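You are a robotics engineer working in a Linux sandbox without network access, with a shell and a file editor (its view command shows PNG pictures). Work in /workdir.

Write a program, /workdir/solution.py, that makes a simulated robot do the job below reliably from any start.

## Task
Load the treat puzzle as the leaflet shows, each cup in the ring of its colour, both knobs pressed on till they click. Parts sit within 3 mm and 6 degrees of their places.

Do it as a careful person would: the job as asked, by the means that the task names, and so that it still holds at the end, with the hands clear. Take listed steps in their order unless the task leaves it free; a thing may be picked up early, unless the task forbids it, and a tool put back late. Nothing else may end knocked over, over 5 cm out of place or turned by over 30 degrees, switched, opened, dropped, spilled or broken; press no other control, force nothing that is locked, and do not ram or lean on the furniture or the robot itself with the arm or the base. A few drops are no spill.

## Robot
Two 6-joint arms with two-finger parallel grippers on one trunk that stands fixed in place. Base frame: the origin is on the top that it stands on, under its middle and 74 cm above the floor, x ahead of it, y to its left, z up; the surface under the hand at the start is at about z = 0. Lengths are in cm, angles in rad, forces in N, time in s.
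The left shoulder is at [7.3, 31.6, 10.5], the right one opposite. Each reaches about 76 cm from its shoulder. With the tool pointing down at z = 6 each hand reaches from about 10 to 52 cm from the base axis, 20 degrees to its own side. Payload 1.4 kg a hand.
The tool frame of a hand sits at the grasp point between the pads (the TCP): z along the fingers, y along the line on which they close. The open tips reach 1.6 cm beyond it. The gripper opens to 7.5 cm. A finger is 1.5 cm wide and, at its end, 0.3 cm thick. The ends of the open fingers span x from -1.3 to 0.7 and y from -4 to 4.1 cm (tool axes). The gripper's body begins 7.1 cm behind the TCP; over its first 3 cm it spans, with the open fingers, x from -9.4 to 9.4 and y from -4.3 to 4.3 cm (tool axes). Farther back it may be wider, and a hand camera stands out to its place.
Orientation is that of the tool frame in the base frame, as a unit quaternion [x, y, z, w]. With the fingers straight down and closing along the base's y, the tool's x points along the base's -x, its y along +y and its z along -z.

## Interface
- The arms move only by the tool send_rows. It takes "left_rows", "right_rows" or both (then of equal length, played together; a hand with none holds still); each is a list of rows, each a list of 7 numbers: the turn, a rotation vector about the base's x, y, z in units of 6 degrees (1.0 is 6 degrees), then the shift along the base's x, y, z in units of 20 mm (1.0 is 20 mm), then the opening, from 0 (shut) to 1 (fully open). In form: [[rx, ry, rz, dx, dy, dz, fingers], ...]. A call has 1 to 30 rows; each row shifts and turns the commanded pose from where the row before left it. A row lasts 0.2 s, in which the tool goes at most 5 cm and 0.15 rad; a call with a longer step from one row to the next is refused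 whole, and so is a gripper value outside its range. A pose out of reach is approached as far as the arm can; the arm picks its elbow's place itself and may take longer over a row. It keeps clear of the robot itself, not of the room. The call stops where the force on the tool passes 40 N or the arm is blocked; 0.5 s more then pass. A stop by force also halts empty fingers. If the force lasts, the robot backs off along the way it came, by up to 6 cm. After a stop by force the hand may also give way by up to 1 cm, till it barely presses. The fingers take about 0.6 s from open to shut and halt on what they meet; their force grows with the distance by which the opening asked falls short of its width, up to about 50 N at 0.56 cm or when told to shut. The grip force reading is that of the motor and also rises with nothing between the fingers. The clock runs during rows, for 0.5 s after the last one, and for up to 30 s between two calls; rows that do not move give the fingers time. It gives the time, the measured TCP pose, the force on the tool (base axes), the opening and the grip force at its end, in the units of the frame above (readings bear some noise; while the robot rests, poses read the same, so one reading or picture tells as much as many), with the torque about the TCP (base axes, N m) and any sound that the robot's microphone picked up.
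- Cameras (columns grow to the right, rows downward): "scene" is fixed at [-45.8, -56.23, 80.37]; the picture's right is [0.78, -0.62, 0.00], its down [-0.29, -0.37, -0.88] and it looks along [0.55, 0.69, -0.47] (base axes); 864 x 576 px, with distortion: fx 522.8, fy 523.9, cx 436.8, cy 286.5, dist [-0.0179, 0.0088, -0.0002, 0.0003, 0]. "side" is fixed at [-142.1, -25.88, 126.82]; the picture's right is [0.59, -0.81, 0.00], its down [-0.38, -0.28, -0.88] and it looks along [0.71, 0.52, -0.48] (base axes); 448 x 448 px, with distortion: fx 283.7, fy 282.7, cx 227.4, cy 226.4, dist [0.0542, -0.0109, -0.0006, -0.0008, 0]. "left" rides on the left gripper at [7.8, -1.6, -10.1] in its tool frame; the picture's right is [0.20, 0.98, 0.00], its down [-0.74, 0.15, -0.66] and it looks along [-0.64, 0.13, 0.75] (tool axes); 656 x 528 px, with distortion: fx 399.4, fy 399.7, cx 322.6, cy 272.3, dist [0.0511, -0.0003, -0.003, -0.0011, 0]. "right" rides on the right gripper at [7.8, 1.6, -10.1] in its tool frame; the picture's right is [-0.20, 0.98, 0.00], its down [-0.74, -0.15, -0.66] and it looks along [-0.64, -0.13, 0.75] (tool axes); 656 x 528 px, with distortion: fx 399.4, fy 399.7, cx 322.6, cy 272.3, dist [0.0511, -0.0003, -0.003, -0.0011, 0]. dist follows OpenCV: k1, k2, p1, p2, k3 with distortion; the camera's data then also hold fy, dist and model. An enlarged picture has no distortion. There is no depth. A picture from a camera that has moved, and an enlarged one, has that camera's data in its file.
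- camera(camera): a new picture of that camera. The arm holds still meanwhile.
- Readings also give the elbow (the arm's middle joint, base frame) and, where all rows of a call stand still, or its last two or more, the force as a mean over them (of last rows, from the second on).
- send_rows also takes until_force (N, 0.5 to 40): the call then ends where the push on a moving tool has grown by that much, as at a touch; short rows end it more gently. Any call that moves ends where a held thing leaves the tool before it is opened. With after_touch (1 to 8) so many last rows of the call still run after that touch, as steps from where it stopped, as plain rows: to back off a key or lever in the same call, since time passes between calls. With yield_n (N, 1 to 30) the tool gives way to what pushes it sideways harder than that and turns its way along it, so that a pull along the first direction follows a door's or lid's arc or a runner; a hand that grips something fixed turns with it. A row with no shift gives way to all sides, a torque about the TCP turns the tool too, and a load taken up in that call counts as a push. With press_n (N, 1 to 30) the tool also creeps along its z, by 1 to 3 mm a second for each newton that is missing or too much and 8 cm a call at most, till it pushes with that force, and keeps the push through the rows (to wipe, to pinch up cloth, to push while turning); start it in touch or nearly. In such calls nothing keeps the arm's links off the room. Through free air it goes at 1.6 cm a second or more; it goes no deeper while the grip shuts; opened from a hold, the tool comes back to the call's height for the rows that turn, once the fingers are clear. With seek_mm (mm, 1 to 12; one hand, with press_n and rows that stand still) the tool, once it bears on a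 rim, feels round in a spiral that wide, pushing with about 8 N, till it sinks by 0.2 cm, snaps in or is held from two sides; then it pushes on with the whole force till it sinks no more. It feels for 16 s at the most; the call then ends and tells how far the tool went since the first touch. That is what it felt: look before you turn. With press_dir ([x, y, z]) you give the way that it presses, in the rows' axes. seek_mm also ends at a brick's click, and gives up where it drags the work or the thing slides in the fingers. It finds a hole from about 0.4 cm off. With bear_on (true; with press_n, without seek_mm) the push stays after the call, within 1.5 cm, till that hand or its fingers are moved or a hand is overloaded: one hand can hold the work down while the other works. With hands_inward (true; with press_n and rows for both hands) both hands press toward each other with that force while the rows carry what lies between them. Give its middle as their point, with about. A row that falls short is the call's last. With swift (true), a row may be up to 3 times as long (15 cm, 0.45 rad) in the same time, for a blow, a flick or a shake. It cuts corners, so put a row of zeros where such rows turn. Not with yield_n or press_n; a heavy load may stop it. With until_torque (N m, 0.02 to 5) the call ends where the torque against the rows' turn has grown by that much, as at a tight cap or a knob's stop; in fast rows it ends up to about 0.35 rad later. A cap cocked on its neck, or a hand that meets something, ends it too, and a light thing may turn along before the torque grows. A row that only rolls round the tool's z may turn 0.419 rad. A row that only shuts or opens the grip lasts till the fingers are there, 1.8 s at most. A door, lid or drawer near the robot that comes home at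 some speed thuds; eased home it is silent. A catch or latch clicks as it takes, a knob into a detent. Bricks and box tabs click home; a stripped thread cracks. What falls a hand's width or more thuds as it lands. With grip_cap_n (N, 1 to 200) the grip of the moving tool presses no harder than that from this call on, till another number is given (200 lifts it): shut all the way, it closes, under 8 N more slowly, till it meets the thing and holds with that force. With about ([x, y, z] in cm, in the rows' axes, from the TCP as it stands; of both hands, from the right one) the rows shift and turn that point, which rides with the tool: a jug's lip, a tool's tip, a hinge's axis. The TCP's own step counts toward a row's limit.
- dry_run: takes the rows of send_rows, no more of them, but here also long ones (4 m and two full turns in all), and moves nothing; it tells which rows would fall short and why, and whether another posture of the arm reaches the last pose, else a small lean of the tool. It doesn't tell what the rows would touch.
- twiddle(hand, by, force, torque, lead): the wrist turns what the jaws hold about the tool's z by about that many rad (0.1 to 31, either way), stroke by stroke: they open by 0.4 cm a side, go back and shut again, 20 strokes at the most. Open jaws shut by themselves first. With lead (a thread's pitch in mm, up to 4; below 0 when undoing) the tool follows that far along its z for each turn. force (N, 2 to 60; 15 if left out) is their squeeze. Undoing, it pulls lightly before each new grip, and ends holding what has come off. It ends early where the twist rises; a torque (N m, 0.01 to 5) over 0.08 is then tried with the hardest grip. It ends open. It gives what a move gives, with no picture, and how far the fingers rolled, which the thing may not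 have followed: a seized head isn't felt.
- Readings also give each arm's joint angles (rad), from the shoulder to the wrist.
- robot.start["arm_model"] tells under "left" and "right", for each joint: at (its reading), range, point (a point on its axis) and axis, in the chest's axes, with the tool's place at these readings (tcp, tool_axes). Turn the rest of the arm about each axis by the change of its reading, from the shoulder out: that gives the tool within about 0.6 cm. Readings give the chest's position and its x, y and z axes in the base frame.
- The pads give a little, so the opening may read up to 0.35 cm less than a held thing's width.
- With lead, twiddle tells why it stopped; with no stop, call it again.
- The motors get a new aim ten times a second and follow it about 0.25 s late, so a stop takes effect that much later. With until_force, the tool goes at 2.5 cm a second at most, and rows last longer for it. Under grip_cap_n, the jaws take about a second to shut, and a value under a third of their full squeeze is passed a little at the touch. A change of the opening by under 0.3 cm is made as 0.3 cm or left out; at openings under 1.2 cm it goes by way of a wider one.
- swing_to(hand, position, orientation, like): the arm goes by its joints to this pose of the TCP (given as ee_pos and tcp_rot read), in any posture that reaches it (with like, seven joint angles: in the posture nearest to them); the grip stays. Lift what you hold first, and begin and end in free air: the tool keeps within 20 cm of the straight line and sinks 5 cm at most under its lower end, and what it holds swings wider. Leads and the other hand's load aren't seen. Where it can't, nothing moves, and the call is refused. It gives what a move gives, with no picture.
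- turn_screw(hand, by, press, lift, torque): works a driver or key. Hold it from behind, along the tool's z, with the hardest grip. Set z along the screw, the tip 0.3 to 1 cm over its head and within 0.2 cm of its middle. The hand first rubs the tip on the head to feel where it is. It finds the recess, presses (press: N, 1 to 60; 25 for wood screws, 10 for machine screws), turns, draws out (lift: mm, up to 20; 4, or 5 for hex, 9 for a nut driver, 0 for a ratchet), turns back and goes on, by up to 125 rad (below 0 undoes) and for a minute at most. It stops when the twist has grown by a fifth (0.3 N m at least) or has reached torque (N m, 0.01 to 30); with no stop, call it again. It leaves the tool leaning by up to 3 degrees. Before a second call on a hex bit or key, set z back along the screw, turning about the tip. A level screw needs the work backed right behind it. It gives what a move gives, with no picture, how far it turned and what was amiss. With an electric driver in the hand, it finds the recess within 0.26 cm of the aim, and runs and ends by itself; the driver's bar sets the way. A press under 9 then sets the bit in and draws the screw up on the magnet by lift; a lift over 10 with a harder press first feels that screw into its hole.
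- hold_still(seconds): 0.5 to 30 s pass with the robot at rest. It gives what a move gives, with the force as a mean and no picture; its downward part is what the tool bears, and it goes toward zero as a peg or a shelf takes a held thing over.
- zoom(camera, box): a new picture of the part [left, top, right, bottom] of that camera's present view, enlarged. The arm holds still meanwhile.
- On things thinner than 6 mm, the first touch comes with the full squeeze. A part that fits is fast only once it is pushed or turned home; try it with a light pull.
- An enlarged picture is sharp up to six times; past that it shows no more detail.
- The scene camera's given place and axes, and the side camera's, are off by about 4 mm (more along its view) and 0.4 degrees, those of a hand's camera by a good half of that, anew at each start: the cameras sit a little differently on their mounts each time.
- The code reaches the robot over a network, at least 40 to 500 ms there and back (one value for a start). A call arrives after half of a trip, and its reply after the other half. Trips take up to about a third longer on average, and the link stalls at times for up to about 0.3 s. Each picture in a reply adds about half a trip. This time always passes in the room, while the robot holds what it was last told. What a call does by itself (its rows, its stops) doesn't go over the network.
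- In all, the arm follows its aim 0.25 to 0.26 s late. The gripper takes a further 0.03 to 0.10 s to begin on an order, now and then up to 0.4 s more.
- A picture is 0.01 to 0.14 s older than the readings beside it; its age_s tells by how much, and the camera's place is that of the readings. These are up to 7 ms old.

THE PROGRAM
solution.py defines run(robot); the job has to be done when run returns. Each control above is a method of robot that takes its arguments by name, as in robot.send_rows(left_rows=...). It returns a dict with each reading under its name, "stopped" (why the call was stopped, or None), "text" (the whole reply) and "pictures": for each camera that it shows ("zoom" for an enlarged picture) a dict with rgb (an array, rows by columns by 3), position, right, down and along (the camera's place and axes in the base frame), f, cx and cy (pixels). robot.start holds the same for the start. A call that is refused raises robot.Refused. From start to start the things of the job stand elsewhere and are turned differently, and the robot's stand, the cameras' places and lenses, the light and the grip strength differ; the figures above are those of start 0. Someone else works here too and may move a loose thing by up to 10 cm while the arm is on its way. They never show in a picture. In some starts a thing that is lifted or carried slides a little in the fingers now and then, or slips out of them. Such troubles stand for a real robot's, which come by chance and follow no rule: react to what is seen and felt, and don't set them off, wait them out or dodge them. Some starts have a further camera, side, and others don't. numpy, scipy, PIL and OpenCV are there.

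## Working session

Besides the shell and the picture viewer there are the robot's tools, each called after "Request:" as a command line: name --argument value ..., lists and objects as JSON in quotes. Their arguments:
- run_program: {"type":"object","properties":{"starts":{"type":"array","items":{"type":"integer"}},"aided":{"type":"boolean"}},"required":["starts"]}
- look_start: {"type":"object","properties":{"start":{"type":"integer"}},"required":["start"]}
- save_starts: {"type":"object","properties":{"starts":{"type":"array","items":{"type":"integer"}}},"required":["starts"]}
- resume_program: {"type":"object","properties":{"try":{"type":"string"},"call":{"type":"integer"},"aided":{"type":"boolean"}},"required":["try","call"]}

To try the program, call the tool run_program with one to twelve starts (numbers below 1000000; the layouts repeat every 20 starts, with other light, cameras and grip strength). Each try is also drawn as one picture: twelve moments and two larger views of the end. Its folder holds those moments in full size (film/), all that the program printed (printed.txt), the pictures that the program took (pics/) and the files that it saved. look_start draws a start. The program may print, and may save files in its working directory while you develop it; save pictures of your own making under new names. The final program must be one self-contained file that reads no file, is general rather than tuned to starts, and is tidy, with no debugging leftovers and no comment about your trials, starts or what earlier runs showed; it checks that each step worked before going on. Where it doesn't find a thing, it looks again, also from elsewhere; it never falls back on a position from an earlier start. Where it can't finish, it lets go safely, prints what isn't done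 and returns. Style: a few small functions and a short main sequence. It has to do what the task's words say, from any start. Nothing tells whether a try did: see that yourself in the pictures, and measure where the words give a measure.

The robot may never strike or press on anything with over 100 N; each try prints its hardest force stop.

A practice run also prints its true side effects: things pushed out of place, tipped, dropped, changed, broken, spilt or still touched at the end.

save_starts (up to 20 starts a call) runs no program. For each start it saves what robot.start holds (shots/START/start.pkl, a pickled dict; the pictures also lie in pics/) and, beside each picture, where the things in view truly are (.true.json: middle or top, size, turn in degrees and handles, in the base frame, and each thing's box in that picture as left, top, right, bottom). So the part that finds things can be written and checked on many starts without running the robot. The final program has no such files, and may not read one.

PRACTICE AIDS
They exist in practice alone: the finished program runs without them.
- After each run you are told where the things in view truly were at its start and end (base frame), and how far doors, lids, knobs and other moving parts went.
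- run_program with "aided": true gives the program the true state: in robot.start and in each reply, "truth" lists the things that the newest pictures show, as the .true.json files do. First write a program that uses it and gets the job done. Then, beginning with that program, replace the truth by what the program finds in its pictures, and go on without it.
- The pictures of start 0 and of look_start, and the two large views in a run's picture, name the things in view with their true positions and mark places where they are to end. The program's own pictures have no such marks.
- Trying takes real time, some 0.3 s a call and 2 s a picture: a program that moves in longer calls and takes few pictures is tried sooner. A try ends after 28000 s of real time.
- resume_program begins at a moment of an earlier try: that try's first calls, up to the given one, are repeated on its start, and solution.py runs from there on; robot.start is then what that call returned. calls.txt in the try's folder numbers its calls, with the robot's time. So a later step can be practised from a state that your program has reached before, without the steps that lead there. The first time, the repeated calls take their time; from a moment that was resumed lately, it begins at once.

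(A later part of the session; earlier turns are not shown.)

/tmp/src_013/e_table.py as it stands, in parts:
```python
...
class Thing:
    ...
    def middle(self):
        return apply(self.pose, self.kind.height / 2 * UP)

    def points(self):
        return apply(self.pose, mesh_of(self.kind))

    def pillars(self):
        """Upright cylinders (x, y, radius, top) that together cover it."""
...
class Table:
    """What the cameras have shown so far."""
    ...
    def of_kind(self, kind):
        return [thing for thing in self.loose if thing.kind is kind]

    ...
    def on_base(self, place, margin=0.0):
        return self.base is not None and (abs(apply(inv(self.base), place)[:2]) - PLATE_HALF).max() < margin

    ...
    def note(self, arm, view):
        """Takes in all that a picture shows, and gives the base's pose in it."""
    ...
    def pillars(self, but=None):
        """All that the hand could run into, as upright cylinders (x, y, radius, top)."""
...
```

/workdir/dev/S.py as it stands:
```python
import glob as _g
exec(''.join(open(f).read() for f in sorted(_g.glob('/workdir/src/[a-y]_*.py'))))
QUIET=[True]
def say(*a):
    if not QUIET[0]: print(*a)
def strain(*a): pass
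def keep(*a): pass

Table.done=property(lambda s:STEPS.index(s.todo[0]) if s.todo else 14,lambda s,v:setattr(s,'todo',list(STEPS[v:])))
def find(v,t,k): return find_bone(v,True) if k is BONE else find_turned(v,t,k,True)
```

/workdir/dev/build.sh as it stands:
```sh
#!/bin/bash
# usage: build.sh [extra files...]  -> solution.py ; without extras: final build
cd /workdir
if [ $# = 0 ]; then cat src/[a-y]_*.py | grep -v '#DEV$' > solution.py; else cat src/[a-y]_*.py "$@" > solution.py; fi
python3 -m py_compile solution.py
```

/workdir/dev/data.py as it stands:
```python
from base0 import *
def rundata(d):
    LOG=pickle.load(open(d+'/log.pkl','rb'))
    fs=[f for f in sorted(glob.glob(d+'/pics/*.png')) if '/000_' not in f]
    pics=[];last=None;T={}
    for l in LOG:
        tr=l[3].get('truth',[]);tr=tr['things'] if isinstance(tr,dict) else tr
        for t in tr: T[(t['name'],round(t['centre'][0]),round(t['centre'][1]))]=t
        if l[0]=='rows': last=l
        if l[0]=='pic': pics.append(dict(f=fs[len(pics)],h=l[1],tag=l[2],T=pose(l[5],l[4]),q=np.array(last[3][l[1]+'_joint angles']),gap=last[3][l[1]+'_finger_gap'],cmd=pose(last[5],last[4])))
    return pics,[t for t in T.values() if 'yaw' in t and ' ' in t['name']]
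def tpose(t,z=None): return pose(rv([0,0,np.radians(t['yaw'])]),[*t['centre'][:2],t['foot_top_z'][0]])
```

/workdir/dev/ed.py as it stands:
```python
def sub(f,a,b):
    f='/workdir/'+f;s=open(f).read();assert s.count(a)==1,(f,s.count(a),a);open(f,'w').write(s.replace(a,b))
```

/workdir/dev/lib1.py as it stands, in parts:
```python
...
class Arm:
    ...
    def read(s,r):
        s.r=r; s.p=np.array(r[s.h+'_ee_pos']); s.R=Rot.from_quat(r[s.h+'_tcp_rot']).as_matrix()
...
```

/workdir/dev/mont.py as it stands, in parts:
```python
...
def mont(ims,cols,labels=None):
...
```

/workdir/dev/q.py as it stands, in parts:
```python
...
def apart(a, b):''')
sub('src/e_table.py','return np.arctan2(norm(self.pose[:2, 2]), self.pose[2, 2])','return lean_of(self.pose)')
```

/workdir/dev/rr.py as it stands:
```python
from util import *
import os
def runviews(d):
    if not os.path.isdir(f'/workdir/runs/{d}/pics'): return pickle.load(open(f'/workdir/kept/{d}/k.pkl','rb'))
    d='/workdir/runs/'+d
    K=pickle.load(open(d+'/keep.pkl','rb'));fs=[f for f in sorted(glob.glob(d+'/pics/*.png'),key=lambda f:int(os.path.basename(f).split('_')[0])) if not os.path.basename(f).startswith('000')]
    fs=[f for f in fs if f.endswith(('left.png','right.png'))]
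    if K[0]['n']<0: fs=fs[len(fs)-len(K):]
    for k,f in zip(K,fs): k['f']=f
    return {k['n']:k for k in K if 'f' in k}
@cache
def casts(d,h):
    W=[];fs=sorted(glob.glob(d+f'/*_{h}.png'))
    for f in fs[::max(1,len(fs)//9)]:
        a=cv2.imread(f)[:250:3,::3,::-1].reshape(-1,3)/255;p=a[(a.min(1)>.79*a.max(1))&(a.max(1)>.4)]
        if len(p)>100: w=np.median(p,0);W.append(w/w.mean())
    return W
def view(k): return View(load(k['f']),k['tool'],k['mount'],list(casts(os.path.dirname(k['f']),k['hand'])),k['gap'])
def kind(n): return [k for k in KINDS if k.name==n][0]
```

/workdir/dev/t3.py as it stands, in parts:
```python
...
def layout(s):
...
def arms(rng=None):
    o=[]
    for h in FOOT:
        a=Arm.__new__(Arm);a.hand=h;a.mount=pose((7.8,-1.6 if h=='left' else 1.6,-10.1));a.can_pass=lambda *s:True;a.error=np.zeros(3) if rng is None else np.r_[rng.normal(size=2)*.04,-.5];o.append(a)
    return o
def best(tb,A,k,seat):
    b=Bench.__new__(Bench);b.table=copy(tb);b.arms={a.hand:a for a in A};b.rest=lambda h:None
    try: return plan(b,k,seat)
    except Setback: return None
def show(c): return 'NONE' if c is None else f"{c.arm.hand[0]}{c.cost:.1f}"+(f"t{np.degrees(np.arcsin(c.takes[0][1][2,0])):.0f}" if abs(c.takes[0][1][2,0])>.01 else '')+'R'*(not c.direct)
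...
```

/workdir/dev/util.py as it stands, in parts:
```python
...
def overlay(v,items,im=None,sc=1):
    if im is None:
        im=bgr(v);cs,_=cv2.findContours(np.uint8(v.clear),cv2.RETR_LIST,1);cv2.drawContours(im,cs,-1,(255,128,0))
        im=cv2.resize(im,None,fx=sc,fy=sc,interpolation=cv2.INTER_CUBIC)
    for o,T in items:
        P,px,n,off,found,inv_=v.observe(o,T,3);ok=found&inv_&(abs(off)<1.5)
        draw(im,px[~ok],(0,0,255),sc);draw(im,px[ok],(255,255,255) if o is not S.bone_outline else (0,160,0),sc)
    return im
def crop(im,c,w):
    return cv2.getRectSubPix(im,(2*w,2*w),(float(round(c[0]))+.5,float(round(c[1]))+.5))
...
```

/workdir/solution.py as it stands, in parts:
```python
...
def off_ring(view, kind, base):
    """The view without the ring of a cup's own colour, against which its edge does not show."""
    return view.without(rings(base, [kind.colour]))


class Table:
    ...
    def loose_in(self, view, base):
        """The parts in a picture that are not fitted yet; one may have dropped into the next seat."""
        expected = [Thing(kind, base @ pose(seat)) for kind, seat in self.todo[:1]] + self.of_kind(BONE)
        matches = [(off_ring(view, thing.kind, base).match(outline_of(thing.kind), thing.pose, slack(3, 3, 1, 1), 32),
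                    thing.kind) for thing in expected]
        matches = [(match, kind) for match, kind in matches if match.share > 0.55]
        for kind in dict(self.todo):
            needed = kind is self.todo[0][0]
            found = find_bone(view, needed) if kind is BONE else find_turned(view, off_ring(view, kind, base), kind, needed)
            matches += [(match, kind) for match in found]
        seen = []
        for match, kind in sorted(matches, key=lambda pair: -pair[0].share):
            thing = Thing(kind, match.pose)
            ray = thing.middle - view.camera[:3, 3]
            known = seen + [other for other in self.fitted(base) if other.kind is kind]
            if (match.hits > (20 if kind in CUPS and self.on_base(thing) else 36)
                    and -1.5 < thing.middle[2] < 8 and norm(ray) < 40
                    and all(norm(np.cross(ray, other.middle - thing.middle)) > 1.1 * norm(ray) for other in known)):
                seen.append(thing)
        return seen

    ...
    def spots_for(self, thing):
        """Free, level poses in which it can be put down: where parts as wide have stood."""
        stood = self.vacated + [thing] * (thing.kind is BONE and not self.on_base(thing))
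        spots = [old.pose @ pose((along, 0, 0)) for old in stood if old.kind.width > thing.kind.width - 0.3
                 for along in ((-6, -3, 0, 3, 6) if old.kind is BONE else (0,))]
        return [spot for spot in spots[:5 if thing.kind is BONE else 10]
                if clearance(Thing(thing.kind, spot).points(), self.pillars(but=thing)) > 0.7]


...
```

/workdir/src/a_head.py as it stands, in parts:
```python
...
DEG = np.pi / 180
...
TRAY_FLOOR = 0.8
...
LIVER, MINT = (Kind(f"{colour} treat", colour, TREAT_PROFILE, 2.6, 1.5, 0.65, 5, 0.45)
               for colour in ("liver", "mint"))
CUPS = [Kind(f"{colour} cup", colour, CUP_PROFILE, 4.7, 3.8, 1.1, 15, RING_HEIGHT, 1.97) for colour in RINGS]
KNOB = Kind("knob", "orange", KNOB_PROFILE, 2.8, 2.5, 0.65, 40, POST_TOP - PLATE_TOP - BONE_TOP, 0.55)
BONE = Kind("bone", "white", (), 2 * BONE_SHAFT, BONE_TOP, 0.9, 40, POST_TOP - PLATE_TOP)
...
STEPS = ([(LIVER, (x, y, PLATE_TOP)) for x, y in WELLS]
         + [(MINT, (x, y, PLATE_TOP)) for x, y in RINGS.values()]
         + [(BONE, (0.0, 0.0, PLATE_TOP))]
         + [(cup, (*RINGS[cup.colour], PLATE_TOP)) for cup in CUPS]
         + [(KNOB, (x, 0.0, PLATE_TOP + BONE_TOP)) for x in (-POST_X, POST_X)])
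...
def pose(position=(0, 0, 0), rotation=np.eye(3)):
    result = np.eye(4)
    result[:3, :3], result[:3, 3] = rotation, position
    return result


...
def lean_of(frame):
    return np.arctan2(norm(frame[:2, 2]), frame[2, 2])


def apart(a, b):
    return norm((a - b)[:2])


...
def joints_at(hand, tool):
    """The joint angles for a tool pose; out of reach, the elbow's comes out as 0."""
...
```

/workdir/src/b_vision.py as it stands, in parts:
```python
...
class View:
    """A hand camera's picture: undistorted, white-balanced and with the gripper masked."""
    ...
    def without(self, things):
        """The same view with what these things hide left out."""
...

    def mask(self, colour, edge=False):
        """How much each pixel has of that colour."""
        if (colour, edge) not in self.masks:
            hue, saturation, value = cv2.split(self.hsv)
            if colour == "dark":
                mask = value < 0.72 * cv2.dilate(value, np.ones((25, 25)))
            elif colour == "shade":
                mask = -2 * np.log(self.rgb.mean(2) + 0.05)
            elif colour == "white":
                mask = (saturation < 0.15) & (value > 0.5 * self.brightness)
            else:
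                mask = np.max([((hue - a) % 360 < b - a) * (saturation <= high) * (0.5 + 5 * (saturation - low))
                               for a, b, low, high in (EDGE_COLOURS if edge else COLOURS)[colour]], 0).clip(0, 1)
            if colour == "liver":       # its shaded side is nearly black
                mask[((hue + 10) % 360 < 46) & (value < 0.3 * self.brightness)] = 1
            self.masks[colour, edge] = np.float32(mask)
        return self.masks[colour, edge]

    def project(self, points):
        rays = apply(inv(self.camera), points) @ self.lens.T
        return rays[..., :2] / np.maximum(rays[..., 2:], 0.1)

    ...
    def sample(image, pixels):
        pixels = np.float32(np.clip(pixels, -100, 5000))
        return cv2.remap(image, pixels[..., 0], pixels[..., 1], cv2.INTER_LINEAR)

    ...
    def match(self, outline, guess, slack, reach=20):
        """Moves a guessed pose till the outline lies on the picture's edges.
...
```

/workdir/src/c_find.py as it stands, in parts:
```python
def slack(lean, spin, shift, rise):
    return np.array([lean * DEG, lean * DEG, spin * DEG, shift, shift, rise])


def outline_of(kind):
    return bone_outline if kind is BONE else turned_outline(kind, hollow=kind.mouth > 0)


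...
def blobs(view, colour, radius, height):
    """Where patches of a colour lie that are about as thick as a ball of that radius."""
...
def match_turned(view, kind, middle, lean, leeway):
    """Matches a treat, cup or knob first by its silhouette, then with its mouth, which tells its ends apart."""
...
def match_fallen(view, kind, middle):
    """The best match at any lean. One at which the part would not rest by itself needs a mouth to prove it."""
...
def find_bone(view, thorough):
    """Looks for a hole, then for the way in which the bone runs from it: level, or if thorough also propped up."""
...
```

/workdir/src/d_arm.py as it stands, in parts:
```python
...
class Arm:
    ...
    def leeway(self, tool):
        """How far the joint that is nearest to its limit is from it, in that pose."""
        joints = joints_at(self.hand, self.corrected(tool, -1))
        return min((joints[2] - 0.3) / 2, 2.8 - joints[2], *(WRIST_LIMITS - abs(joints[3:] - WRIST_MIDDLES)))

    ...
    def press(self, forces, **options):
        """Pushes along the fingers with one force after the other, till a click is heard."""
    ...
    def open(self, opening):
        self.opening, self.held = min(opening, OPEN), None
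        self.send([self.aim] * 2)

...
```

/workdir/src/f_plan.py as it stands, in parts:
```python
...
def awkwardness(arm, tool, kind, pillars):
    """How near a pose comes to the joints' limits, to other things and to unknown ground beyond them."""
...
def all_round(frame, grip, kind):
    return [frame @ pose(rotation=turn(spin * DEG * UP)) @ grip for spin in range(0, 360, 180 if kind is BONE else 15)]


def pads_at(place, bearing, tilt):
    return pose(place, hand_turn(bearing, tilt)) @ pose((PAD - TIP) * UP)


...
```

```bash
cd /workdir/dev && cat t3.py t5.py util.py c7.py; ls ../kept
```

```text
from util import *
import time
def layout(s):
    T={}
    for c in ['scene','left','right','side']:
        for t in json.load(open(f'../shots/{s}/pics/000_{c}.true.json'))['things']: T[(t['name'],tuple(t['centre']))]=t
    tb=Table();cups=list(CUPS);np.random.default_rng(s).shuffle(cups)
    for (n,_),t in T.items():
        if n=='puzzle base': tb.base=tpose(t)
        k={'liver treat':LIVER,'mint treat':MINT,'lock knob':KNOB,'bone cover':BONE}.get(n) or (cups.pop() if n=='hiding cup' else None)
        if k: tb.loose.append(Thing(k,tpose(t)))
    return tb

def arms(rng=None):
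    o=[]
    for h in FOOT:
        a=Arm.__new__(Arm);a.hand=h;a.mount=pose((7.8,-1.6 if h=='left' else 1.6,-10.1));a.can_pass=lambda *s:True;a.error=np.zeros(3) if rng is None else np.r_[rng.normal(size=2)*.04,-.5];o.append(a)
    return o
def best(tb,A,k,seat):
    b=Bench.__new__(Bench);b.table=copy(tb);b.arms={a.hand:a for a in A};b.rest=lambda h:None
    try: return plan(b,k,seat)
    except Setback: return None
def show(c): return 'NONE' if c is None else f"{c.arm.hand[0]}{c.cost:.1f}"+(f"t{np.degrees(np.arcsin(c.takes[0][1][2,0])):.0f}" if abs(c.takes[0][1][2,0])>.01 else '')+'R'*(not c.direct)
if __name__=='__main__':
  for s in range(20):
    tb=layout(s);o='';t0=time.time();A=arms(np.random.default_rng(s))
    for k,seat in STEPS:
        if tb.of_kind(k):
            c=best(tb,A,k,seat);t=c.thing if c else tb.of_kind(k)[0];tb.loose.remove(t);tb.vacated.append(t)
            if not c or c.cost>1.5: o+=k.name[:2]+':'+show(c)+' '
        tb.done+=1
    print(s,o,f'{time.time()-t0:.0f}s')
from t3 import *
rng=np.random.default_rng(0)
for trial in range(40):
    s=trial%20;tb=layout(s);A=arms(rng);k=[LIVER,CUPS[0],CUPS[3],KNOB][trial%4 if trial<20 else (trial+1)%4];tb.done=[a for a,_ in STEPS].index(k)
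    for kk,_ in STEPS[:tb.done+1]:
        if tb.of_kind(kk): t=tb.of_kind(kk)[0];tb.loose.remove(t);tb.vacated.append(t)
    seat=STEPS[tb.done][1];lean=rng.choice([90,107,180]) if k in CUPS else 90
    for _ in range(100):
        p=t.middle+rng.uniform(0,1)*(apply(tb.base,seat)-t.middle)+rng.normal(size=3)*3
        th=Thing(k,pose(p,turn(lean*DEG*spokes(100)[rng.integers(100)]))@pose(-k.height/2*UP));th.pose=shifted(th.pose,((1.8 if tb.on_base(th) else .4)-th.points()[:,2].min())*UP)
        if clearance(th.points(),tb.pillars())>-.01: break
    o=f'{s} {k.name} {th.middle[:2].round()} {"base" if tb.on_base(th) else ""} {lean}: '
    for step in range(5):
        tb.loose.append(th);t0=time.time();c=min(rightings(tb,A,th),key=lambda c:c.cost,default=None);tb.loose.remove(th)
        if not c: o+='NONE';break
        th=Thing(k,c.puts[0][1]@inv(c.takes[0][1])@th.pose);o+=f'{show(c)}/{np.arcsin(c.puts[0][1][2,0])/DEG:.0f} ->{th.lean/DEG:.0f} ({time.time()-t0:.0f}s) '
        if not th.fallen: break
    print(o,flush=True)
import S,cv2,json,glob,pickle,numpy as np
from S import *
from scipy.optimize import least_squares
from mont import mont
from vis0 import load,draw
from data import rundata,tpose
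np.set_printoptions(precision=2,suppress=True,linewidth=170)
def campose(p): return pose(p['position'],Rotation.from_matrix(np.array([p['right'],p['down'],p['along']]).T).as_matrix())
def bgr(v): return np.ascontiguousarray((v.rgb[...,::-1]*255).clip(0,255).astype(np.uint8))
def overlay(v,items,im=None,sc=1):
    if im is None:
        im=bgr(v);cs,_=cv2.findContours(np.uint8(v.clear),cv2.RETR_LIST,1);cv2.drawContours(im,cs,-1,(255,128,0))
        im=cv2.resize(im,None,fx=sc,fy=sc,interpolation=cv2.INTER_CUBIC)
    for o,T in items:
        P,px,n,off,found,inv_=v.observe(o,T,3);ok=found&inv_&(abs(off)<1.5)
        draw(im,px[~ok],(0,0,255),sc);draw(im,px[ok],(255,255,255) if o is not S.bone_outline else (0,160,0),sc)
    return im
def crop(im,c,w):
    return cv2.getRectSubPix(im,(2*w,2*w),(float(round(c[0]))+.5,float(round(c[1]))+.5))
def rectify(v,T,z,x0,x1,y0,y1,sc,grid=True):
    X,Y=np.meshgrid(np.arange(x0,x1,1/sc),np.arange(y0,y1,1/sc))
    im=v.sample(bgr(v),v.project(apply(T,np.dstack([X,Y,0*X+z]))))
    if grid:
      for x in range(int(np.ceil(x0)),int(x1)+1):
        cv2.putText(im,str(x),(int((x-x0)*sc),12),0,.4,(0,0,255))
        for y in range(int(np.ceil(y0)),int(y1)+1): cv2.drawMarker(im,(round((x-x0)*sc),round((y-y0)*sc)),(0,0,255),0,5)
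    return im
"""c7.py RUN kind n...: enlarged crops with the found outline"""
from rr import *
import sys
run=sys.argv[1];kd=[k for k in KINDS if k.name.startswith(sys.argv[2])][0];ns=[int(x) for x in sys.argv[3:]]
K=runviews(run);o=outline_of(kd);ims=[]
for n in ns:
    v=view(K[n]);F=find(v,v,kd);print(n,[(m.hits,round(float(m.share),2),Thing(kd,m.pose).middle.round(1).tolist(),round(Thing(kd,m.pose).lean/DEG),round(heading(m.pose[:,2])/DEG)) for m in F])
    F=[m for m in F if m.pose[2,2]<.95] or F
    if F: c=v.project(Thing(kd,F[0].pose).middle)
    else: b=cv2.blur(v.mask(kd.colour),(40,40));c=np.array(np.unravel_index(b.argmax(),b.shape)[::-1])
    sc=2.5 if kd.width<3 else 1.5
    ims.append(crop(overlay(v,[(o,m.pose) for m in F],sc=sc),c*sc,140))
cv2.imwrite('/tmp/a.png',mont(ims,5,ns))
026_start40
026_start42
026_start44
026_start46
026_start48
026_start52
```

```bash
cd /workdir/dev && cat > v3.py <<'E'
"""replays Table.note on a normal run; prints what is seen on the base or leaning"""
from rr import *
import sys,re,time
S.say=lambda *a:None
for run in sys.argv[1:]:
    K=runviews(run);L=open(f'../runs/{run}/log.txt').read();tb=Table();o=[];c=0;t0=time.time()
    ends=[int(a) for a in re.findall(r'#(\d+) \d+s RESULT',L)]+[int(a) for a in re.findall(r'#(\d+) \d+s +press.*True',L)]
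    for n in [int(a) for a in re.findall(r'#(\d+) \d+s +seen',L)]:
        k=K[n];v=view(k);tb.done=sum(e<n for e in ends)
        if k['held']: v=v.without([Thing(kind(k['held'][0]),k['tool']@k['held'][1])])
        class A: sightings=4;tool=k['tool'];hand=k['hand'];learn_level=lambda b:None
        old=list(tb.loose)
        try: tb.note(A,v)
        except Setback as e: o.append(f'{n}:{e}')
        for th in tb.loose:
            if th not in old:
                c+=1
                if th.lean>.12 or tb.on_base(th): o.append(f'{n}:{th.kind.name}{th.middle.round()} {th.lean/DEG:.0f}')
    print(run,c,f'{time.time()-t0:.0f}s',o,flush=True)
E
(python3 v3.py 024_start203 024_start209 024_start205 024_start207 > /tmp/o1 2>&1 & python3 v3.py 024_start213 024_start214 024_start216 024_start218 > /tmp/o2 2>&1; wait); cat /tmp/o1 /tmp/o2 | cut -c1-1500; ls -la S.py
```

```text
024_start203 64 28s []
024_start209 70 27s []
024_start205 58 23s ['304:bone[ 39. -13.   4.] 13', '318:bone[ 38. -13.   5.] 15']
024_start207 56 23s []
024_start213 66 21s []
024_start214 58 24s ['400:blue cup[21. 16.  1.] 175', '411:blue cup[23. 17.  2.] 42']
024_start216 57 29s ['441:blue cup[24. -6.  2.] 45']
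024_start218 54 23s []
-rw-r--r-- 1 agent agent 398 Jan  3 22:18 S.py
```

```bash
cd /workdir/dev && cat > c8.py <<'E'
from rr import *
import sys,re
S.say=lambda *a:None
ims=[];lab=[]
for spec in sys.argv[1:]:
    run,n=spec.split(',');n=int(n)
    K=runviews(run);L=open(f'../runs/{run}/log.txt').read();tb=Table()
    ends=[int(a) for a in re.findall(r'#(\d+) \d+s RESULT',L)]+[int(a) for a in re.findall(r'#(\d+) \d+s +press.*True',L)]
    ns=[int(a) for a in re.findall(r'#(\d+) \d+s +seen',L) if int(a)<=n][-4:]
    for m in ns:
        k=K[m];v=view(k);tb.done=sum(e<m for e in ends)
        if k['held']: v=v.without([Thing(kind(k['held'][0]),k['tool']@k['held'][1])])
        class A: sightings=4;tool=k['tool'];hand=k['hand'];learn_level=lambda b:None
        old=list(tb.loose);tb.note(A,v)
    new=[t for t in tb.loose if t not in old and (t.lean>.12 or tb.on_base(t))]
    print(spec,k['held'] and k['held'][0],tb.todo[0][0].name,[(t.kind.name,(m:=off_ring(v,t.kind,tb.base).match(outline_of(t.kind),t.pose,slack(.1,.1,.01,.01),3)).hits,round(m.share,2)) for t in new])
    ims.append(overlay(v,[(outline_of(t.kind),t.pose) for t in new]));lab.append(n)
cv2.imwrite('/tmp/a.png',mont(ims,2,lab))
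E
python3 c8.py 024_start214,400 024_start214,411 024_start216,441 024_start205,304; grep -E '^#(304|318) ' ../runs/024_start205/log.txt | cut -c1-200
```

```text
024_start214,400 None blue cup [('blue cup', 65, np.float64(0.65))]
024_start214,411 blue cup blue cup [('blue cup', 53, np.float64(0.74))]
024_start216,441 blue cup blue cup [('blue cup', 55, np.float64(0.76))]
024_start205,304 None red cup [('bone', 40, np.float64(0.56))]
#304 441s    base 14 0.13
#304 441s    base 49 0.78
#304 441s    seen right red [ 28.9 -18.3   0.9] blue[26.1 -9.5  0.8]
#318 460s    base 17 0.1
#318 460s    base 42 0.89
#318 460s    seen right red [ 29.  -18.3   0.8] blue[26.  -9.6  0.7]
```

View /tmp/a.png

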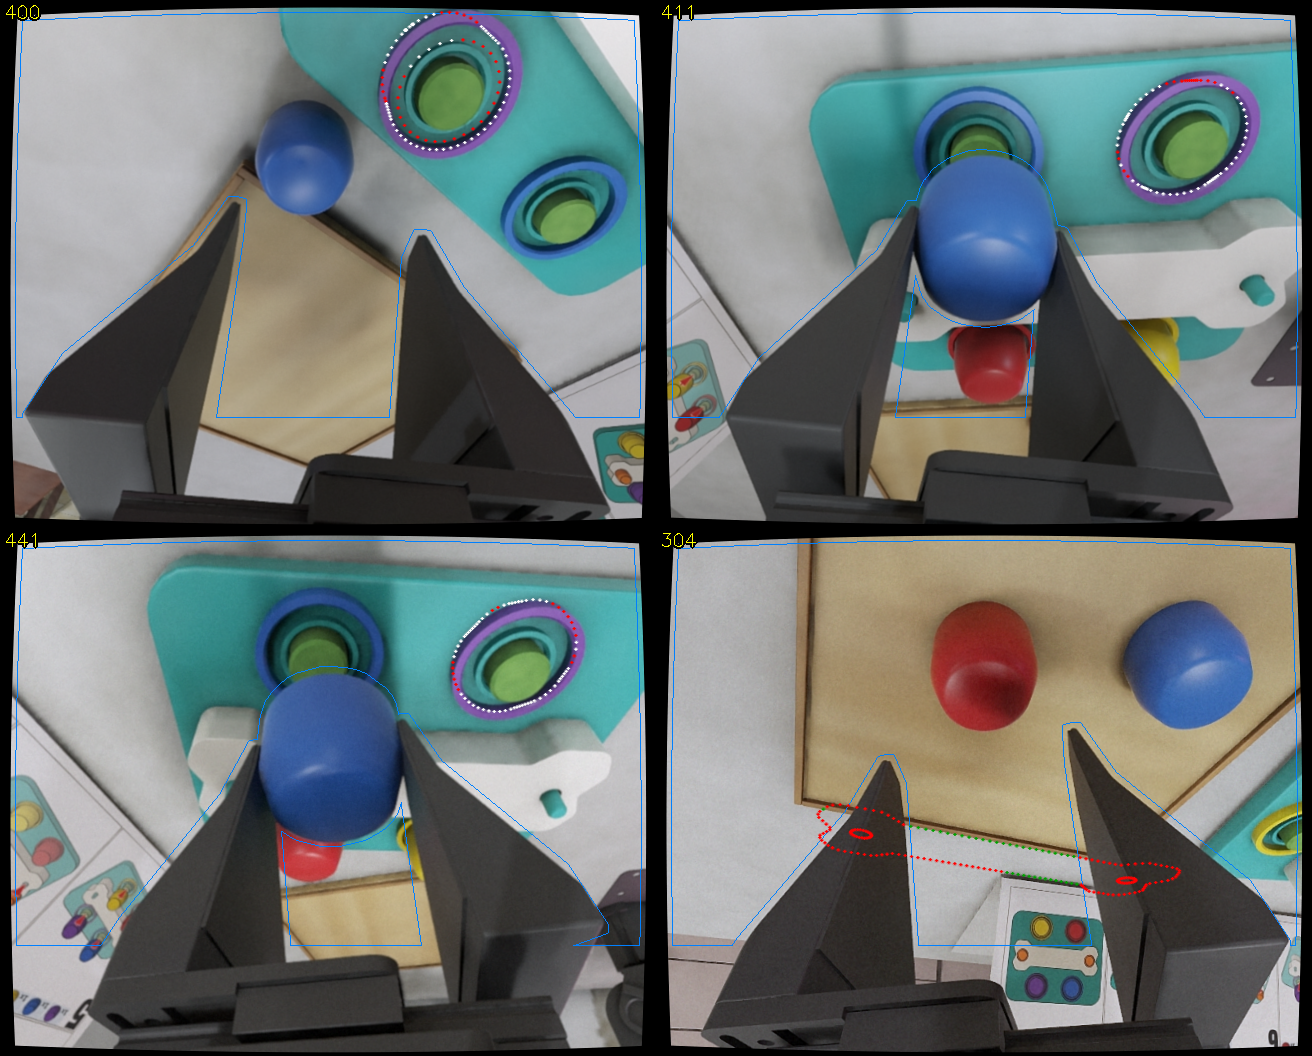

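```bash
cd /workdir/dev && cat g.sh; sed -n '244,300p' ../runs/026_start44/log.txt | grep -v ' base ' | cut -c1-210
```

```text
#!/bin/bash
# g.sh RUN 'DROP bone' nth lines
n=$(grep -n "$2" /workdir/runs/$1/log.txt | sed -n "${3}p" | cut -d: -f1)
tail -n +$n /workdir/runs/$1/log.txt | grep -vE "  lower|  base [0-9]|  sight|truth:|  miss|DRY" | sed -E 's/ [0-9]+s / /; s/ +/ /g' | head -$4 | cut -c1-170
#306 447s DROP bone [34.6 13.  10.9]
#306 447s SETBACK test drop of the bone
#310 450s    seen right 
#310 450s       TRUE [([36.3, 8.6, 4.6], 37)]
#313 460s LOOK left [24.  13.4] [21.1 16.1]
#314 460s    seen left 
#314 460s       TRUE [([36.3, 8.6, 4.6], 37)]
#316 463s LOOK left [37.   0.4] [34.1  3.1]
#317 463s    seen left blue[29.1 -7.5  0.7]
#317 463s       TRUE [([36.3, 8.6, 4.6], 37)]
#319 466s LOOK left [24.   0.4] [21.9  3.8]
#320 466s    seen left bone[34.6 11.4  2.5] blue[29.  -7.7  0.8]
#320 466s       TRUE [([36.3, 8.6, 4.6], 37)]
#322 466s PLAN bone True left 1.0 tilt -10 [34.7 11.6  5.1] -89 [33.4 13.3  4.4] -95 tilt -8
#324 470s    seen left bone[35.4  7.8  3.6]L0.80
#324 470s       TRUE [([36.3, 8.6, 4.6], 37)]
#324 470s SETBACK the bone is not where it was seen
#328 478s    seen left blue[29.5 -7.7  0.9] bone[35.4  7.6  3.5]L0.80
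#328 478s       TRUE [([36.3, 8.6, 4.6], 37)]
#337 488s SETBACK no way to take the bone
#341 493s    seen right 
#341 493s       TRUE [([36.3, 8.6, 4.6], 37)]
#343 496s LOOK right [ 24.  -25.6] [ 21.7 -22.4]
#344 496s    seen right 
#344 496s       TRUE [([36.3, 8.6, 4.6], 37)]
#346 499s LOOK right [ 37.  -25.6] [ 35.  -22.1]
#347 499s    seen right red [ 32.9 -24.1   0.2]
#347 499s       TRUE [([36.3, 8.6, 4.6], 37)]
#349 504s LOOK right [ 24.  -12.6] [ 21.1 -15.4]
#350 504s    seen right red [ 31.9 -23.5   0.2] blue[29.4 -5.8 -0.1] purp[ 23.3 -14.1   0. ]
#350 504s       TRUE [([36.3, 8.6, 4.6], 37)]
#352 509s LOOK right [ 50.  -25.6] [ 32.5 -16. ]
#353 509s    seen right red [ 32.5 -23.7   0.4]
#353 509s       TRUE [([36.3, 8.6, 4.6], 37)]
#355 512s LOOK right [ 37.  -12.6] [ 33.5 -14.6]
#356 512s    seen right blue[29.6 -5.6 -0.1] red [ 32.1 -23.2   0.2]
#356 512s       TRUE [([36.3, 8.6, 4.6], 37)]
#358 518s LOOK right [ 11.  -12.6] [ 14.2 -15.1]
#359 518s    seen right yell[  8.7 -11.5  -0.6]
#359 518s       TRUE [([36.3, 8.6, 4.6], 37)]
#362 533s LOOK left [24.   0.4] [21.9  3.8]
```

```bash
cd /workdir/dev && sed -n '328,338p' ../runs/026_start44/calls.txt | cut -c1-250; grep -n 'DRY\|REFUSED' ../runs/026_start44/log.txt | head -12 | cut -c1-220; cat mkres.py; python3 - <<'E'
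from rr import *
K=runviews('026_start44');ims=[]
for n in (320,324,328): ims.append(overlay(v:=view(K[n]),[(bone_outline,m.pose) for m in find_bone(v,True)]))
K=runviews('026_start48');ns=[n for n in K if n>306][:12];print(ns)
ims.append(overlay(v:=view(K[ns[1]]),[(bone_outline,m.pose) for m in find_bone(v,True)]))
cv2.imwrite('/tmp/a.png',mont(ims,2,[320,324,328,ns[1]]))
E
```

```text
328 478.5 s camera
329 487.9 s send_rows
330 488.1 s dry_run
331 488.3 s dry_run
332 488.6 s dry_run
333 488.7 s dry_run
334 489.0 s dry_run
335 489.1 s dry_run
336 489.4 s dry_run
337 489.6 s dry_run
338 490.7 s send_rows
"""usage: mkres.py LAYOUT DONE END -> dev/x_res.py (a run() that goes on from a resumed moment)"""
from t3 import *
import sys
s,done,end=map(int,sys.argv[1:4]);tb=layout(s);ks=KINDS[:KINDS.index(STEPS[done][0])+1]
V=[(KINDS.index(t.kind),t.pose.round(3).tolist()) for k in ks for t in tb.of_kind(k) if k not in CUPS or len(sys.argv)>4]
open('x_res.py','w').write(f'''

def run(robot):
    robot=_Spy(robot)
    for h in FOOT:
        r=robot.send_rows(**{{h+'_rows':[[0,0,0,0,0,0,1]]*4}})
    robot.start=dict(r,pictures={{h:robot._r.camera(camera=h)['pictures'][h] for h in FOOT}})
    _N[0]+=2;bench=Bench(robot);T=bench.table;T.done={done};T.vacated=[Thing(KINDS[k],np.array(p)) for k,p in {V}]
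    for h in FOOT: _K.append(dict(n=-1-len(_K),hand=h,tool=bench.arms[h].tool,mount=bench.arms[h].mount,gap=7.5,truth=None,held=None))
    try:
        global advance
        _adv=advance
        def advance(b,k,s,n):
            if T.done>={end}: raise Stuck('ok, end of test')
            _adv(b,k,s,n)
        load(bench)
        print('ok')
    except Stuck as e: print('STUCK',e)
''')
[310, 326, 333, 335, 352, 356, 361, 363, 369, 371, 374, 403]
```

View /tmp/a.png

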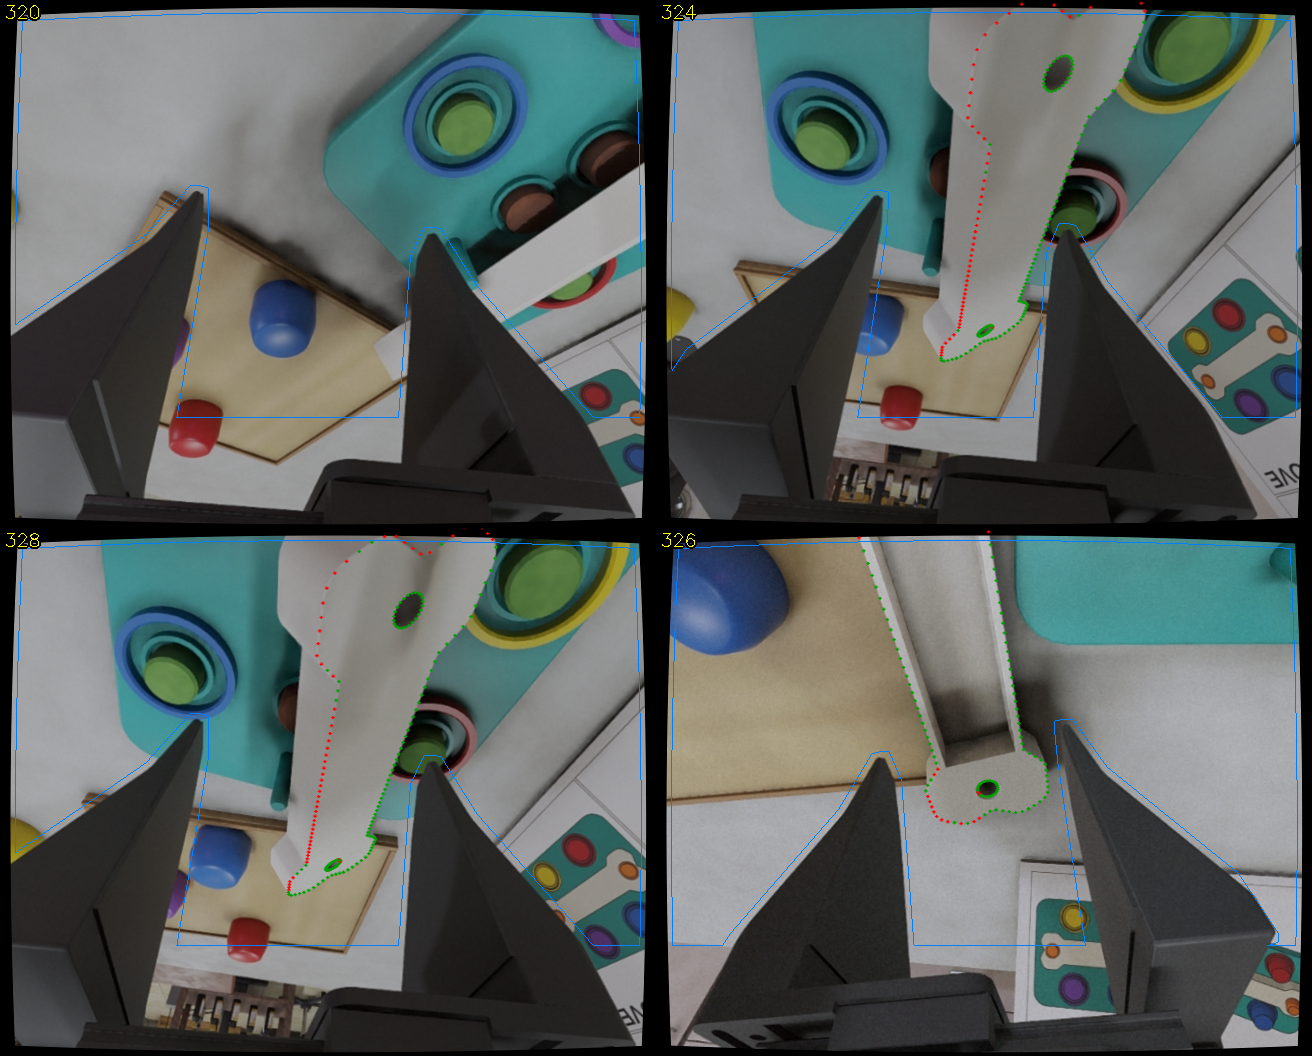

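```bash
cd /workdir/dev && cat > b3.py <<'E'
from rr import *
from t3 import arms,best,show,layout
S.say=lambda *a:None
K=runviews('026_start44');k=K[328];v=view(k);tb=layout(4)
tb.vacated=[t for t in tb.loose if t.kind in (LIVER,MINT,BONE)];tb.loose=[t for t in tb.loose if t not in tb.vacated];tb.done=7
class A: sightings=4;tool=k['tool'];hand=k['hand'];learn_level=lambda b:None
tb.note(A,v);th=tb.of_kind(BONE)[0];print(th.pose,tb.base)
for arm in arms():
  for off in (-3.7,0,3):
    for tool in all_round(th.pose,pads_at((off,0,1.35),0,0),BONE):
        print(arm.hand,off,joints_at(arm.hand,tool),round(arm.leeway(tool),2),awkwardness(arm,tool,BONE,tb.pillars(but=th)))
print(show(best(tb,arms(),BONE,STEPS[7][1])))
E
python3 b3.py
```

```text
[[ 0.09  0.79  0.6  35.36]
 [-0.99  0.1   0.02  7.71]
 [-0.05 -0.6   0.8   3.66]
 [ 0.    0.    0.    1.  ]] [[ 0.08 -1.    0.   34.07]
 [ 1.    0.08  0.   13.42]
 [ 0.    0.    1.    0.  ]
 [ 0.    0.    0.    1.  ]]
left -3.7 [-0.5   1.13  0.32  2.28  0.31  1.05] -0.51 inf
left -3.7 [-0.48  1.05  0.46  2.22  0.3  -2.07] -0.45 inf
left 0 [-0.57  1.29  0.    2.41  0.35  1.  ] -0.64 inf
left 0 [-0.41  0.93  0.69  2.13  0.26 -2.01] -0.36 inf
left 3 [-0.61  1.3   0.    2.38  0.37  0.95] -0.61 inf
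left 3 [-0.35  0.86  0.81  2.09  0.23 -1.95] -0.32 inf
right -3.7 [ 0.74  1.32  0.    2.35 -0.4   2.09] -0.58 inf
right -3.7 [ 0.76  1.32  0.    2.34 -0.41 -1.03] -0.57 inf
right 0 [ 0.68  1.31  0.    2.37 -0.38  2.04] -0.6 inf
right 0 [ 0.81  1.32  0.    2.31 -0.44 -0.98] -0.54 inf
right 3 [ 0.64  1.31  0.    2.39 -0.35  2.  ] -0.62 inf
right 3 [ 0.85  1.33  0.    2.29 -0.45 -0.95] -0.52 inf
NONE
```

```bash
cd /workdir/dev && python3 - <<'E'
from ed import *
sub('src/b_vision.py','''    def mask(self, colour, edge=False):''','''    def fills(self, thing):
        """Whether the inside of a thing's outline has its colour, as far as that is in view."""
        pixels = self.project(0.4 * thing.middle + 0.6 * thing.points())[None]
        return self.sample((self.mask(thing.kind.colour, edge=True) - 0.6) * self.clear, pixels).sum() > 0

    def mask(self, colour, edge=False):''')
sub('src/e_table.py','''                    and -1.5 < thing.middle[2] < 8 and norm(ray) < 40
''','''                    and -1.5 < thing.middle[2] < 8 and norm(ray) < 40 and view.fills(thing)
''')
sub('src/e_table.py','''        """Free, level poses in which it can be put down: where parts as wide have stood."""
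        stood = self.vacated + [thing] * (thing.kind is BONE and not self.on_base(thing))
        spots = [old.pose @ pose((along, 0, 0)) for old in stood if old.kind.width > thing.kind.width - 0.3
                 for along in ((-6, -3, 0, 3, 6) if old.kind is BONE else (0,))]
''','''        """Free, level poses in which it can be put down: where parts as wide have stood."""
        stood = self.vacated + [thing] * (thing.kind is BONE and not self.on_base(thing))
        spots = [old.pose @ pose((along, 0, 0)) for old in stood if old.kind.width > thing.kind.width - 0.3
                 for along in ((-6, -3, 0, 3, 6) if old.kind is BONE else (0,))]
''')
E
./build.sh dev/hooks.py
cat > v4.py <<'E'
"""distribution of the fill share over all things seen"""
from rr import *
import sys,re,time
S.say=lambda *a:None
R=[]
def fills(self,thing):
    px=self.project(0.4*thing.middle+0.6*thing.points())[None];c=self.sample(self.clear,px)
    R.append((thing,float((self.sample(self.mask(thing.kind.colour,edge=True),px)*c).sum()/max(c.sum(),1e-6)),float(c.mean())));return True
View.fills=fills
for run in sys.argv[1:]:
    K=runviews(run);L=open(f'../runs/{run}/log.txt').read();tb=Table();o=[];c=0
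    ends=[int(a) for a in re.findall(r'#(\d+) \d+s RESULT',L)]+[int(a) for a in re.findall(r'#(\d+) \d+s +press.*True',L)]
    for n in [int(a) for a in re.findall(r'#(\d+) \d+s +seen',L)][:90]:
        k=K[n];v=view(k);tb.done=sum(e<n for e in ends);R.clear()
        tb.loose=[t for t in tb.loose if t.kind in dict(tb.todo)]
        if k['held']: v=v.without([Thing(kind(k['held'][0]),k['tool']@k['held'][1])])
        class A: sightings=4;tool=k['tool'];hand=k['hand'];learn_level=lambda b:None
        try: tb.note(A,v)
        except Setback as e: o.append(f'{n}:{e}')
        for th,f,cl in R:
            c+=1;ok=''
            if k['truth']:
                T=[t for t in k['truth'] if ('hiding' if th.kind in CUPS else th.kind.name) in t['name'] and apart(np.array(t['centre']),th.middle)<3.2 and abs(t['tilt']-th.lean/DEG)<20]
                ok='T' if T else 'FALSE'
            if f<.8 or ok=='FALSE': o.append(f'{n}:{th.kind.name[:4]}L{th.lean/DEG:.0f} {f:.2f}/{cl:.1f}{ok}')
    print(run,c,' '.join(o),flush=True)
E
(python3 v4.py 024_start203 024_start209 024_start205 024_start207 026_start40 026_start42 026_start44 > /tmp/o1 2>&1 & python3 v4.py 024_start213 024_start214 024_start216 024_start218 026_start46 026_start48 026_start52 > /tmp/o2 2>&1; wait); cat /tmp/o1 /tmp/o2 | cut -c1-900
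```

```text
024_start203 69 56:knobL0 0.78/0.7 155:knobL0 0.79/1.0 287:boneL1 0.66/0.8
024_start209 76 103:knobL1 0.76/1.0 103:knobL1 0.69/0.8 290:knobL1 0.72/1.0 297:boneL1 0.54/0.6 466:knobL0 0.70/0.8 526:knobL1 0.79/1.0
024_start205 61 88:knobL0 0.71/1.0 147:knobL0 0.69/1.0 183:knobL0 0.78/0.8 245:knobL0 0.78/1.0 490:knobL1 0.77/1.0
024_start207 62 97:knobL0 0.43/1.0 144:knobL0 0.78/1.0 274:boneL1 0.63/0.7 514:knobL0 0.78/1.0
026_start40 97 198:mintL81 1.00/1.0FALSE 230:mintL89 1.00/1.0FALSE 395:knobL1 0.77/1.0T 410:knobL1 0.70/1.0T 414:knobL1 0.72/1.0T 418:knobL1 0.73/1.0T 422:knobL1 0.77/1.0T 442:knobL1 0.72/1.0T
026_start42 125 129:knobL1 0.76/0.3T 234:mintL81 1.00/1.0FALSE 262:boneL1 0.69/0.7T 589:knobL1 0.77/1.0T 613:knobL18 0.61/0.8T 635:knobL39 0.77/1.0T 642:knobL85 0.92/1.0FALSE 647:knobL1 0.62/1.0T 651:knobL1 0.62/1.0T 659:knobL36 0.77/1.0T 679:knobL54 0.78/1.0T
026_start44 114 205:knobL0 0.73/0.9T 291:boneL1 0.76/1.0T 320:boneL4 0.68/0.6FALSE 363:boneL4 0.67/0.6FALSE 406:boneL4 0.68/0.6FALSE 431:blueL2 0.00/1.0FALSE 434:boneL4 0.67/0.6FALSE 434:boneL4 0.64/0.4FALSE 461:blueL1 0.00/1.0FALSE 467:boneL4 0.66/0.6FALSE 467:boneL4 0.65/0.4FALSE 467:boneL5 0.68/0.3FALSE 495:blueL2 0.00/1.0FALSE 501:boneL5 0.67/0.6FALSE 501:boneL4 0.65/0.5FALSE 501:boneL5 0.67/0.4FALSE 525:blueL2 0.00/1.0FALSE 528:boneL5 0.64/0.6FALSE 528:boneL5 0.64/0.4FALSE 582:boneL4 0.66/0.6FALSE
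024_start213 72 14:knobL0 0.67/1.0 18:knobL1 0.73/0.8 53:knobL1 0.69/1.0 194:knobL1 0.68/1.0 225:knobL1 0.65/1.0 225:knobL1 0.70/1.0 229:knobL1 0.51/1.0 229:knobL0 0.58/0.5 273:knobL0 0.52/0.8 281:boneL1 0.74/0.7 297:knobL1 0.59/1.0 448:knobL0 0.57/1.0 467:knobL1 0.73/1.0
024_start214 64 172:knobL0 0.78/0.4 400:blueL175 0.00/1.0 411:blueL42 0.00/1.0
024_start216 61 251:knobL0 0.66/0.9 441:blueL45 0.00/1.0
024_start218 58 21:knobL0 0.71/1.0 149:knobL0 0.69/1.0 268:boneL1 0.00/0.0
026_start46 106 144:knobL1 0.73/1.0T 177:knobL0 0.78/1.0T 433:red L173 1.00/1.0FALSE 438:red L178 1.00/1.0FALSE 449:red L178 1.00/0.6FALSE 453:red L179 1.00/1.0FALSE 571:knobL0 0.78/0.5T 579:knobL0 0.80/1.0T 682:blueL179 1.00/1.0FALSE 688:blueL179 1.00/1.0FALSE 791:purpL179 1.00/1.0FALSE
026_start48 137 107:liveL87 1.00/1.0FALSE 133:knobL0 0.67/1.0T 242:mintL0 1.00/1.0FALSE 246:mintL0 1.00/1.0FALSE 310:boneL9 0.71/0.6FALSE 326:boneL13 0.44/0.6FALSE 326:boneL13 0.43/0.6FALSE 352:boneL1 0.87/0.6FALSE 356:boneL4 0.60/0.8FALSE 356:boneL4 0.60/0.8FALSE 403:boneL3 0.58/0.6FALSE 403:boneL3 0.58/0.6FALSE 407:boneL4 0.62/0.7FALSE 407:boneL4 0.62/0.7FALSE 439:boneL4 0.59/0.8FALSE 439:boneL4 0.58/0.8FALSE 448:boneL3 0.64/0.7FALSE 448:boneL3 0.64/0.7FALSE 535:boneL3 0.61/0.7FALSE 535:boneL3 0.61/0.7FALSE 539:boneL3 0.61/0.7FALSE 539:boneL3 0.61/0.7FALSE 609:boneL3 0.58/0.7FALSE 609:boneL3 0.58/0.7FALSE 613:boneL2 0.67/0.6FALSE 685:boneL2 0.49/0.6FALSE 695:boneL3 0.63/0.7FALSE 695:boneL3 0.63/0.7FALSE 772:boneL2 0.61/0.7FALSE 772:boneL3 0.61/0.7FALSE 782:boneL3 0.57/0.6FALSE 782:boneL3 0.57/0.6FALSE 854:boneL3 0.64/0.6FALSE 854:boneL3 0.64/0.6FALSE 865:boneL1 0.93/0.7FALSE 938:boneL1
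026_start52 56 
```

```bash
cd /workdir/dev && sed -i 's/edge=True) - 0.6) \* self.clear/edge=True) - 0.3) * self.clear/' ../src/b_vision.py && ./build.sh dev/hooks.py && grep -E '^#(682|688|791) ' ../runs/026_start46/log.txt | grep -v ' base ' | cut -c1-160; python3 - <<'E'
from rr import *
ims=[];lab=[]
for run,n,kd in [('026_start40',198,MINT),('026_start40',230,MINT),('026_start42',234,MINT),('026_start48',107,LIVER),('026_start42',642,KNOB)]:
    v=view(runviews(run)[n])
    for middle in blobs(v, kd.colour, (kd.width + kd.height) / 4, TRAY_FLOOR + kd.height / 2):
        u=match_turned(v,kd,middle,(0,0,0),1);f=match_fallen(v,kd,middle)
        if f.score>max(u.score+8,46) and (u.share<.8 or kd.mouth):
            print(run,n,middle,u.hits,round(u.share,2),f.hits,round(f.share,2),round(lean_of(f.pose)/DEG))
            for m in (u,f): ims.append(crop(overlay(v,[(outline_of(kd),m.pose)],sc=2.5),v.project(middle)*2.5,110));lab.append(n)
cv2.imwrite('/tmp/a.png',mont(ims,6,lab))
E
```

```text
#682 1132s    seen left blue[15.4 23.4  3.7]L-1.00
#682 1132s       TRUE [([15.3, 22.8, 2.4], 152), ([7.7, -8.9, 1.9], 0)]
#688 1145s    seen right blue[15.1 23.8  4.4]L-1.00
#688 1145s       TRUE [([15.3, 22.8, 2.4], 152), ([7.7, -8.9, 1.9], 0)]
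#791 1342s    seen right purp[33.4 11.4  3.8]L-1.00
#791 1342s       TRUE [([7.6, -8.7, 2.4], 1)]
026_start40 198 [25.2  19.4   1.55] 49 0.68 61 0.85 81
026_start40 230 [25.89 19.43  1.55] 50 0.69 60 0.83 89
026_start42 234 [12.6   5.57  1.55] 50 0.69 59 0.82 81
026_start48 107 [15.68  5.87  1.55] 47 0.8 57 0.95 87
026_start42 642 [25.76 17.55  2.05] 35 0.49 62 0.86 85
```

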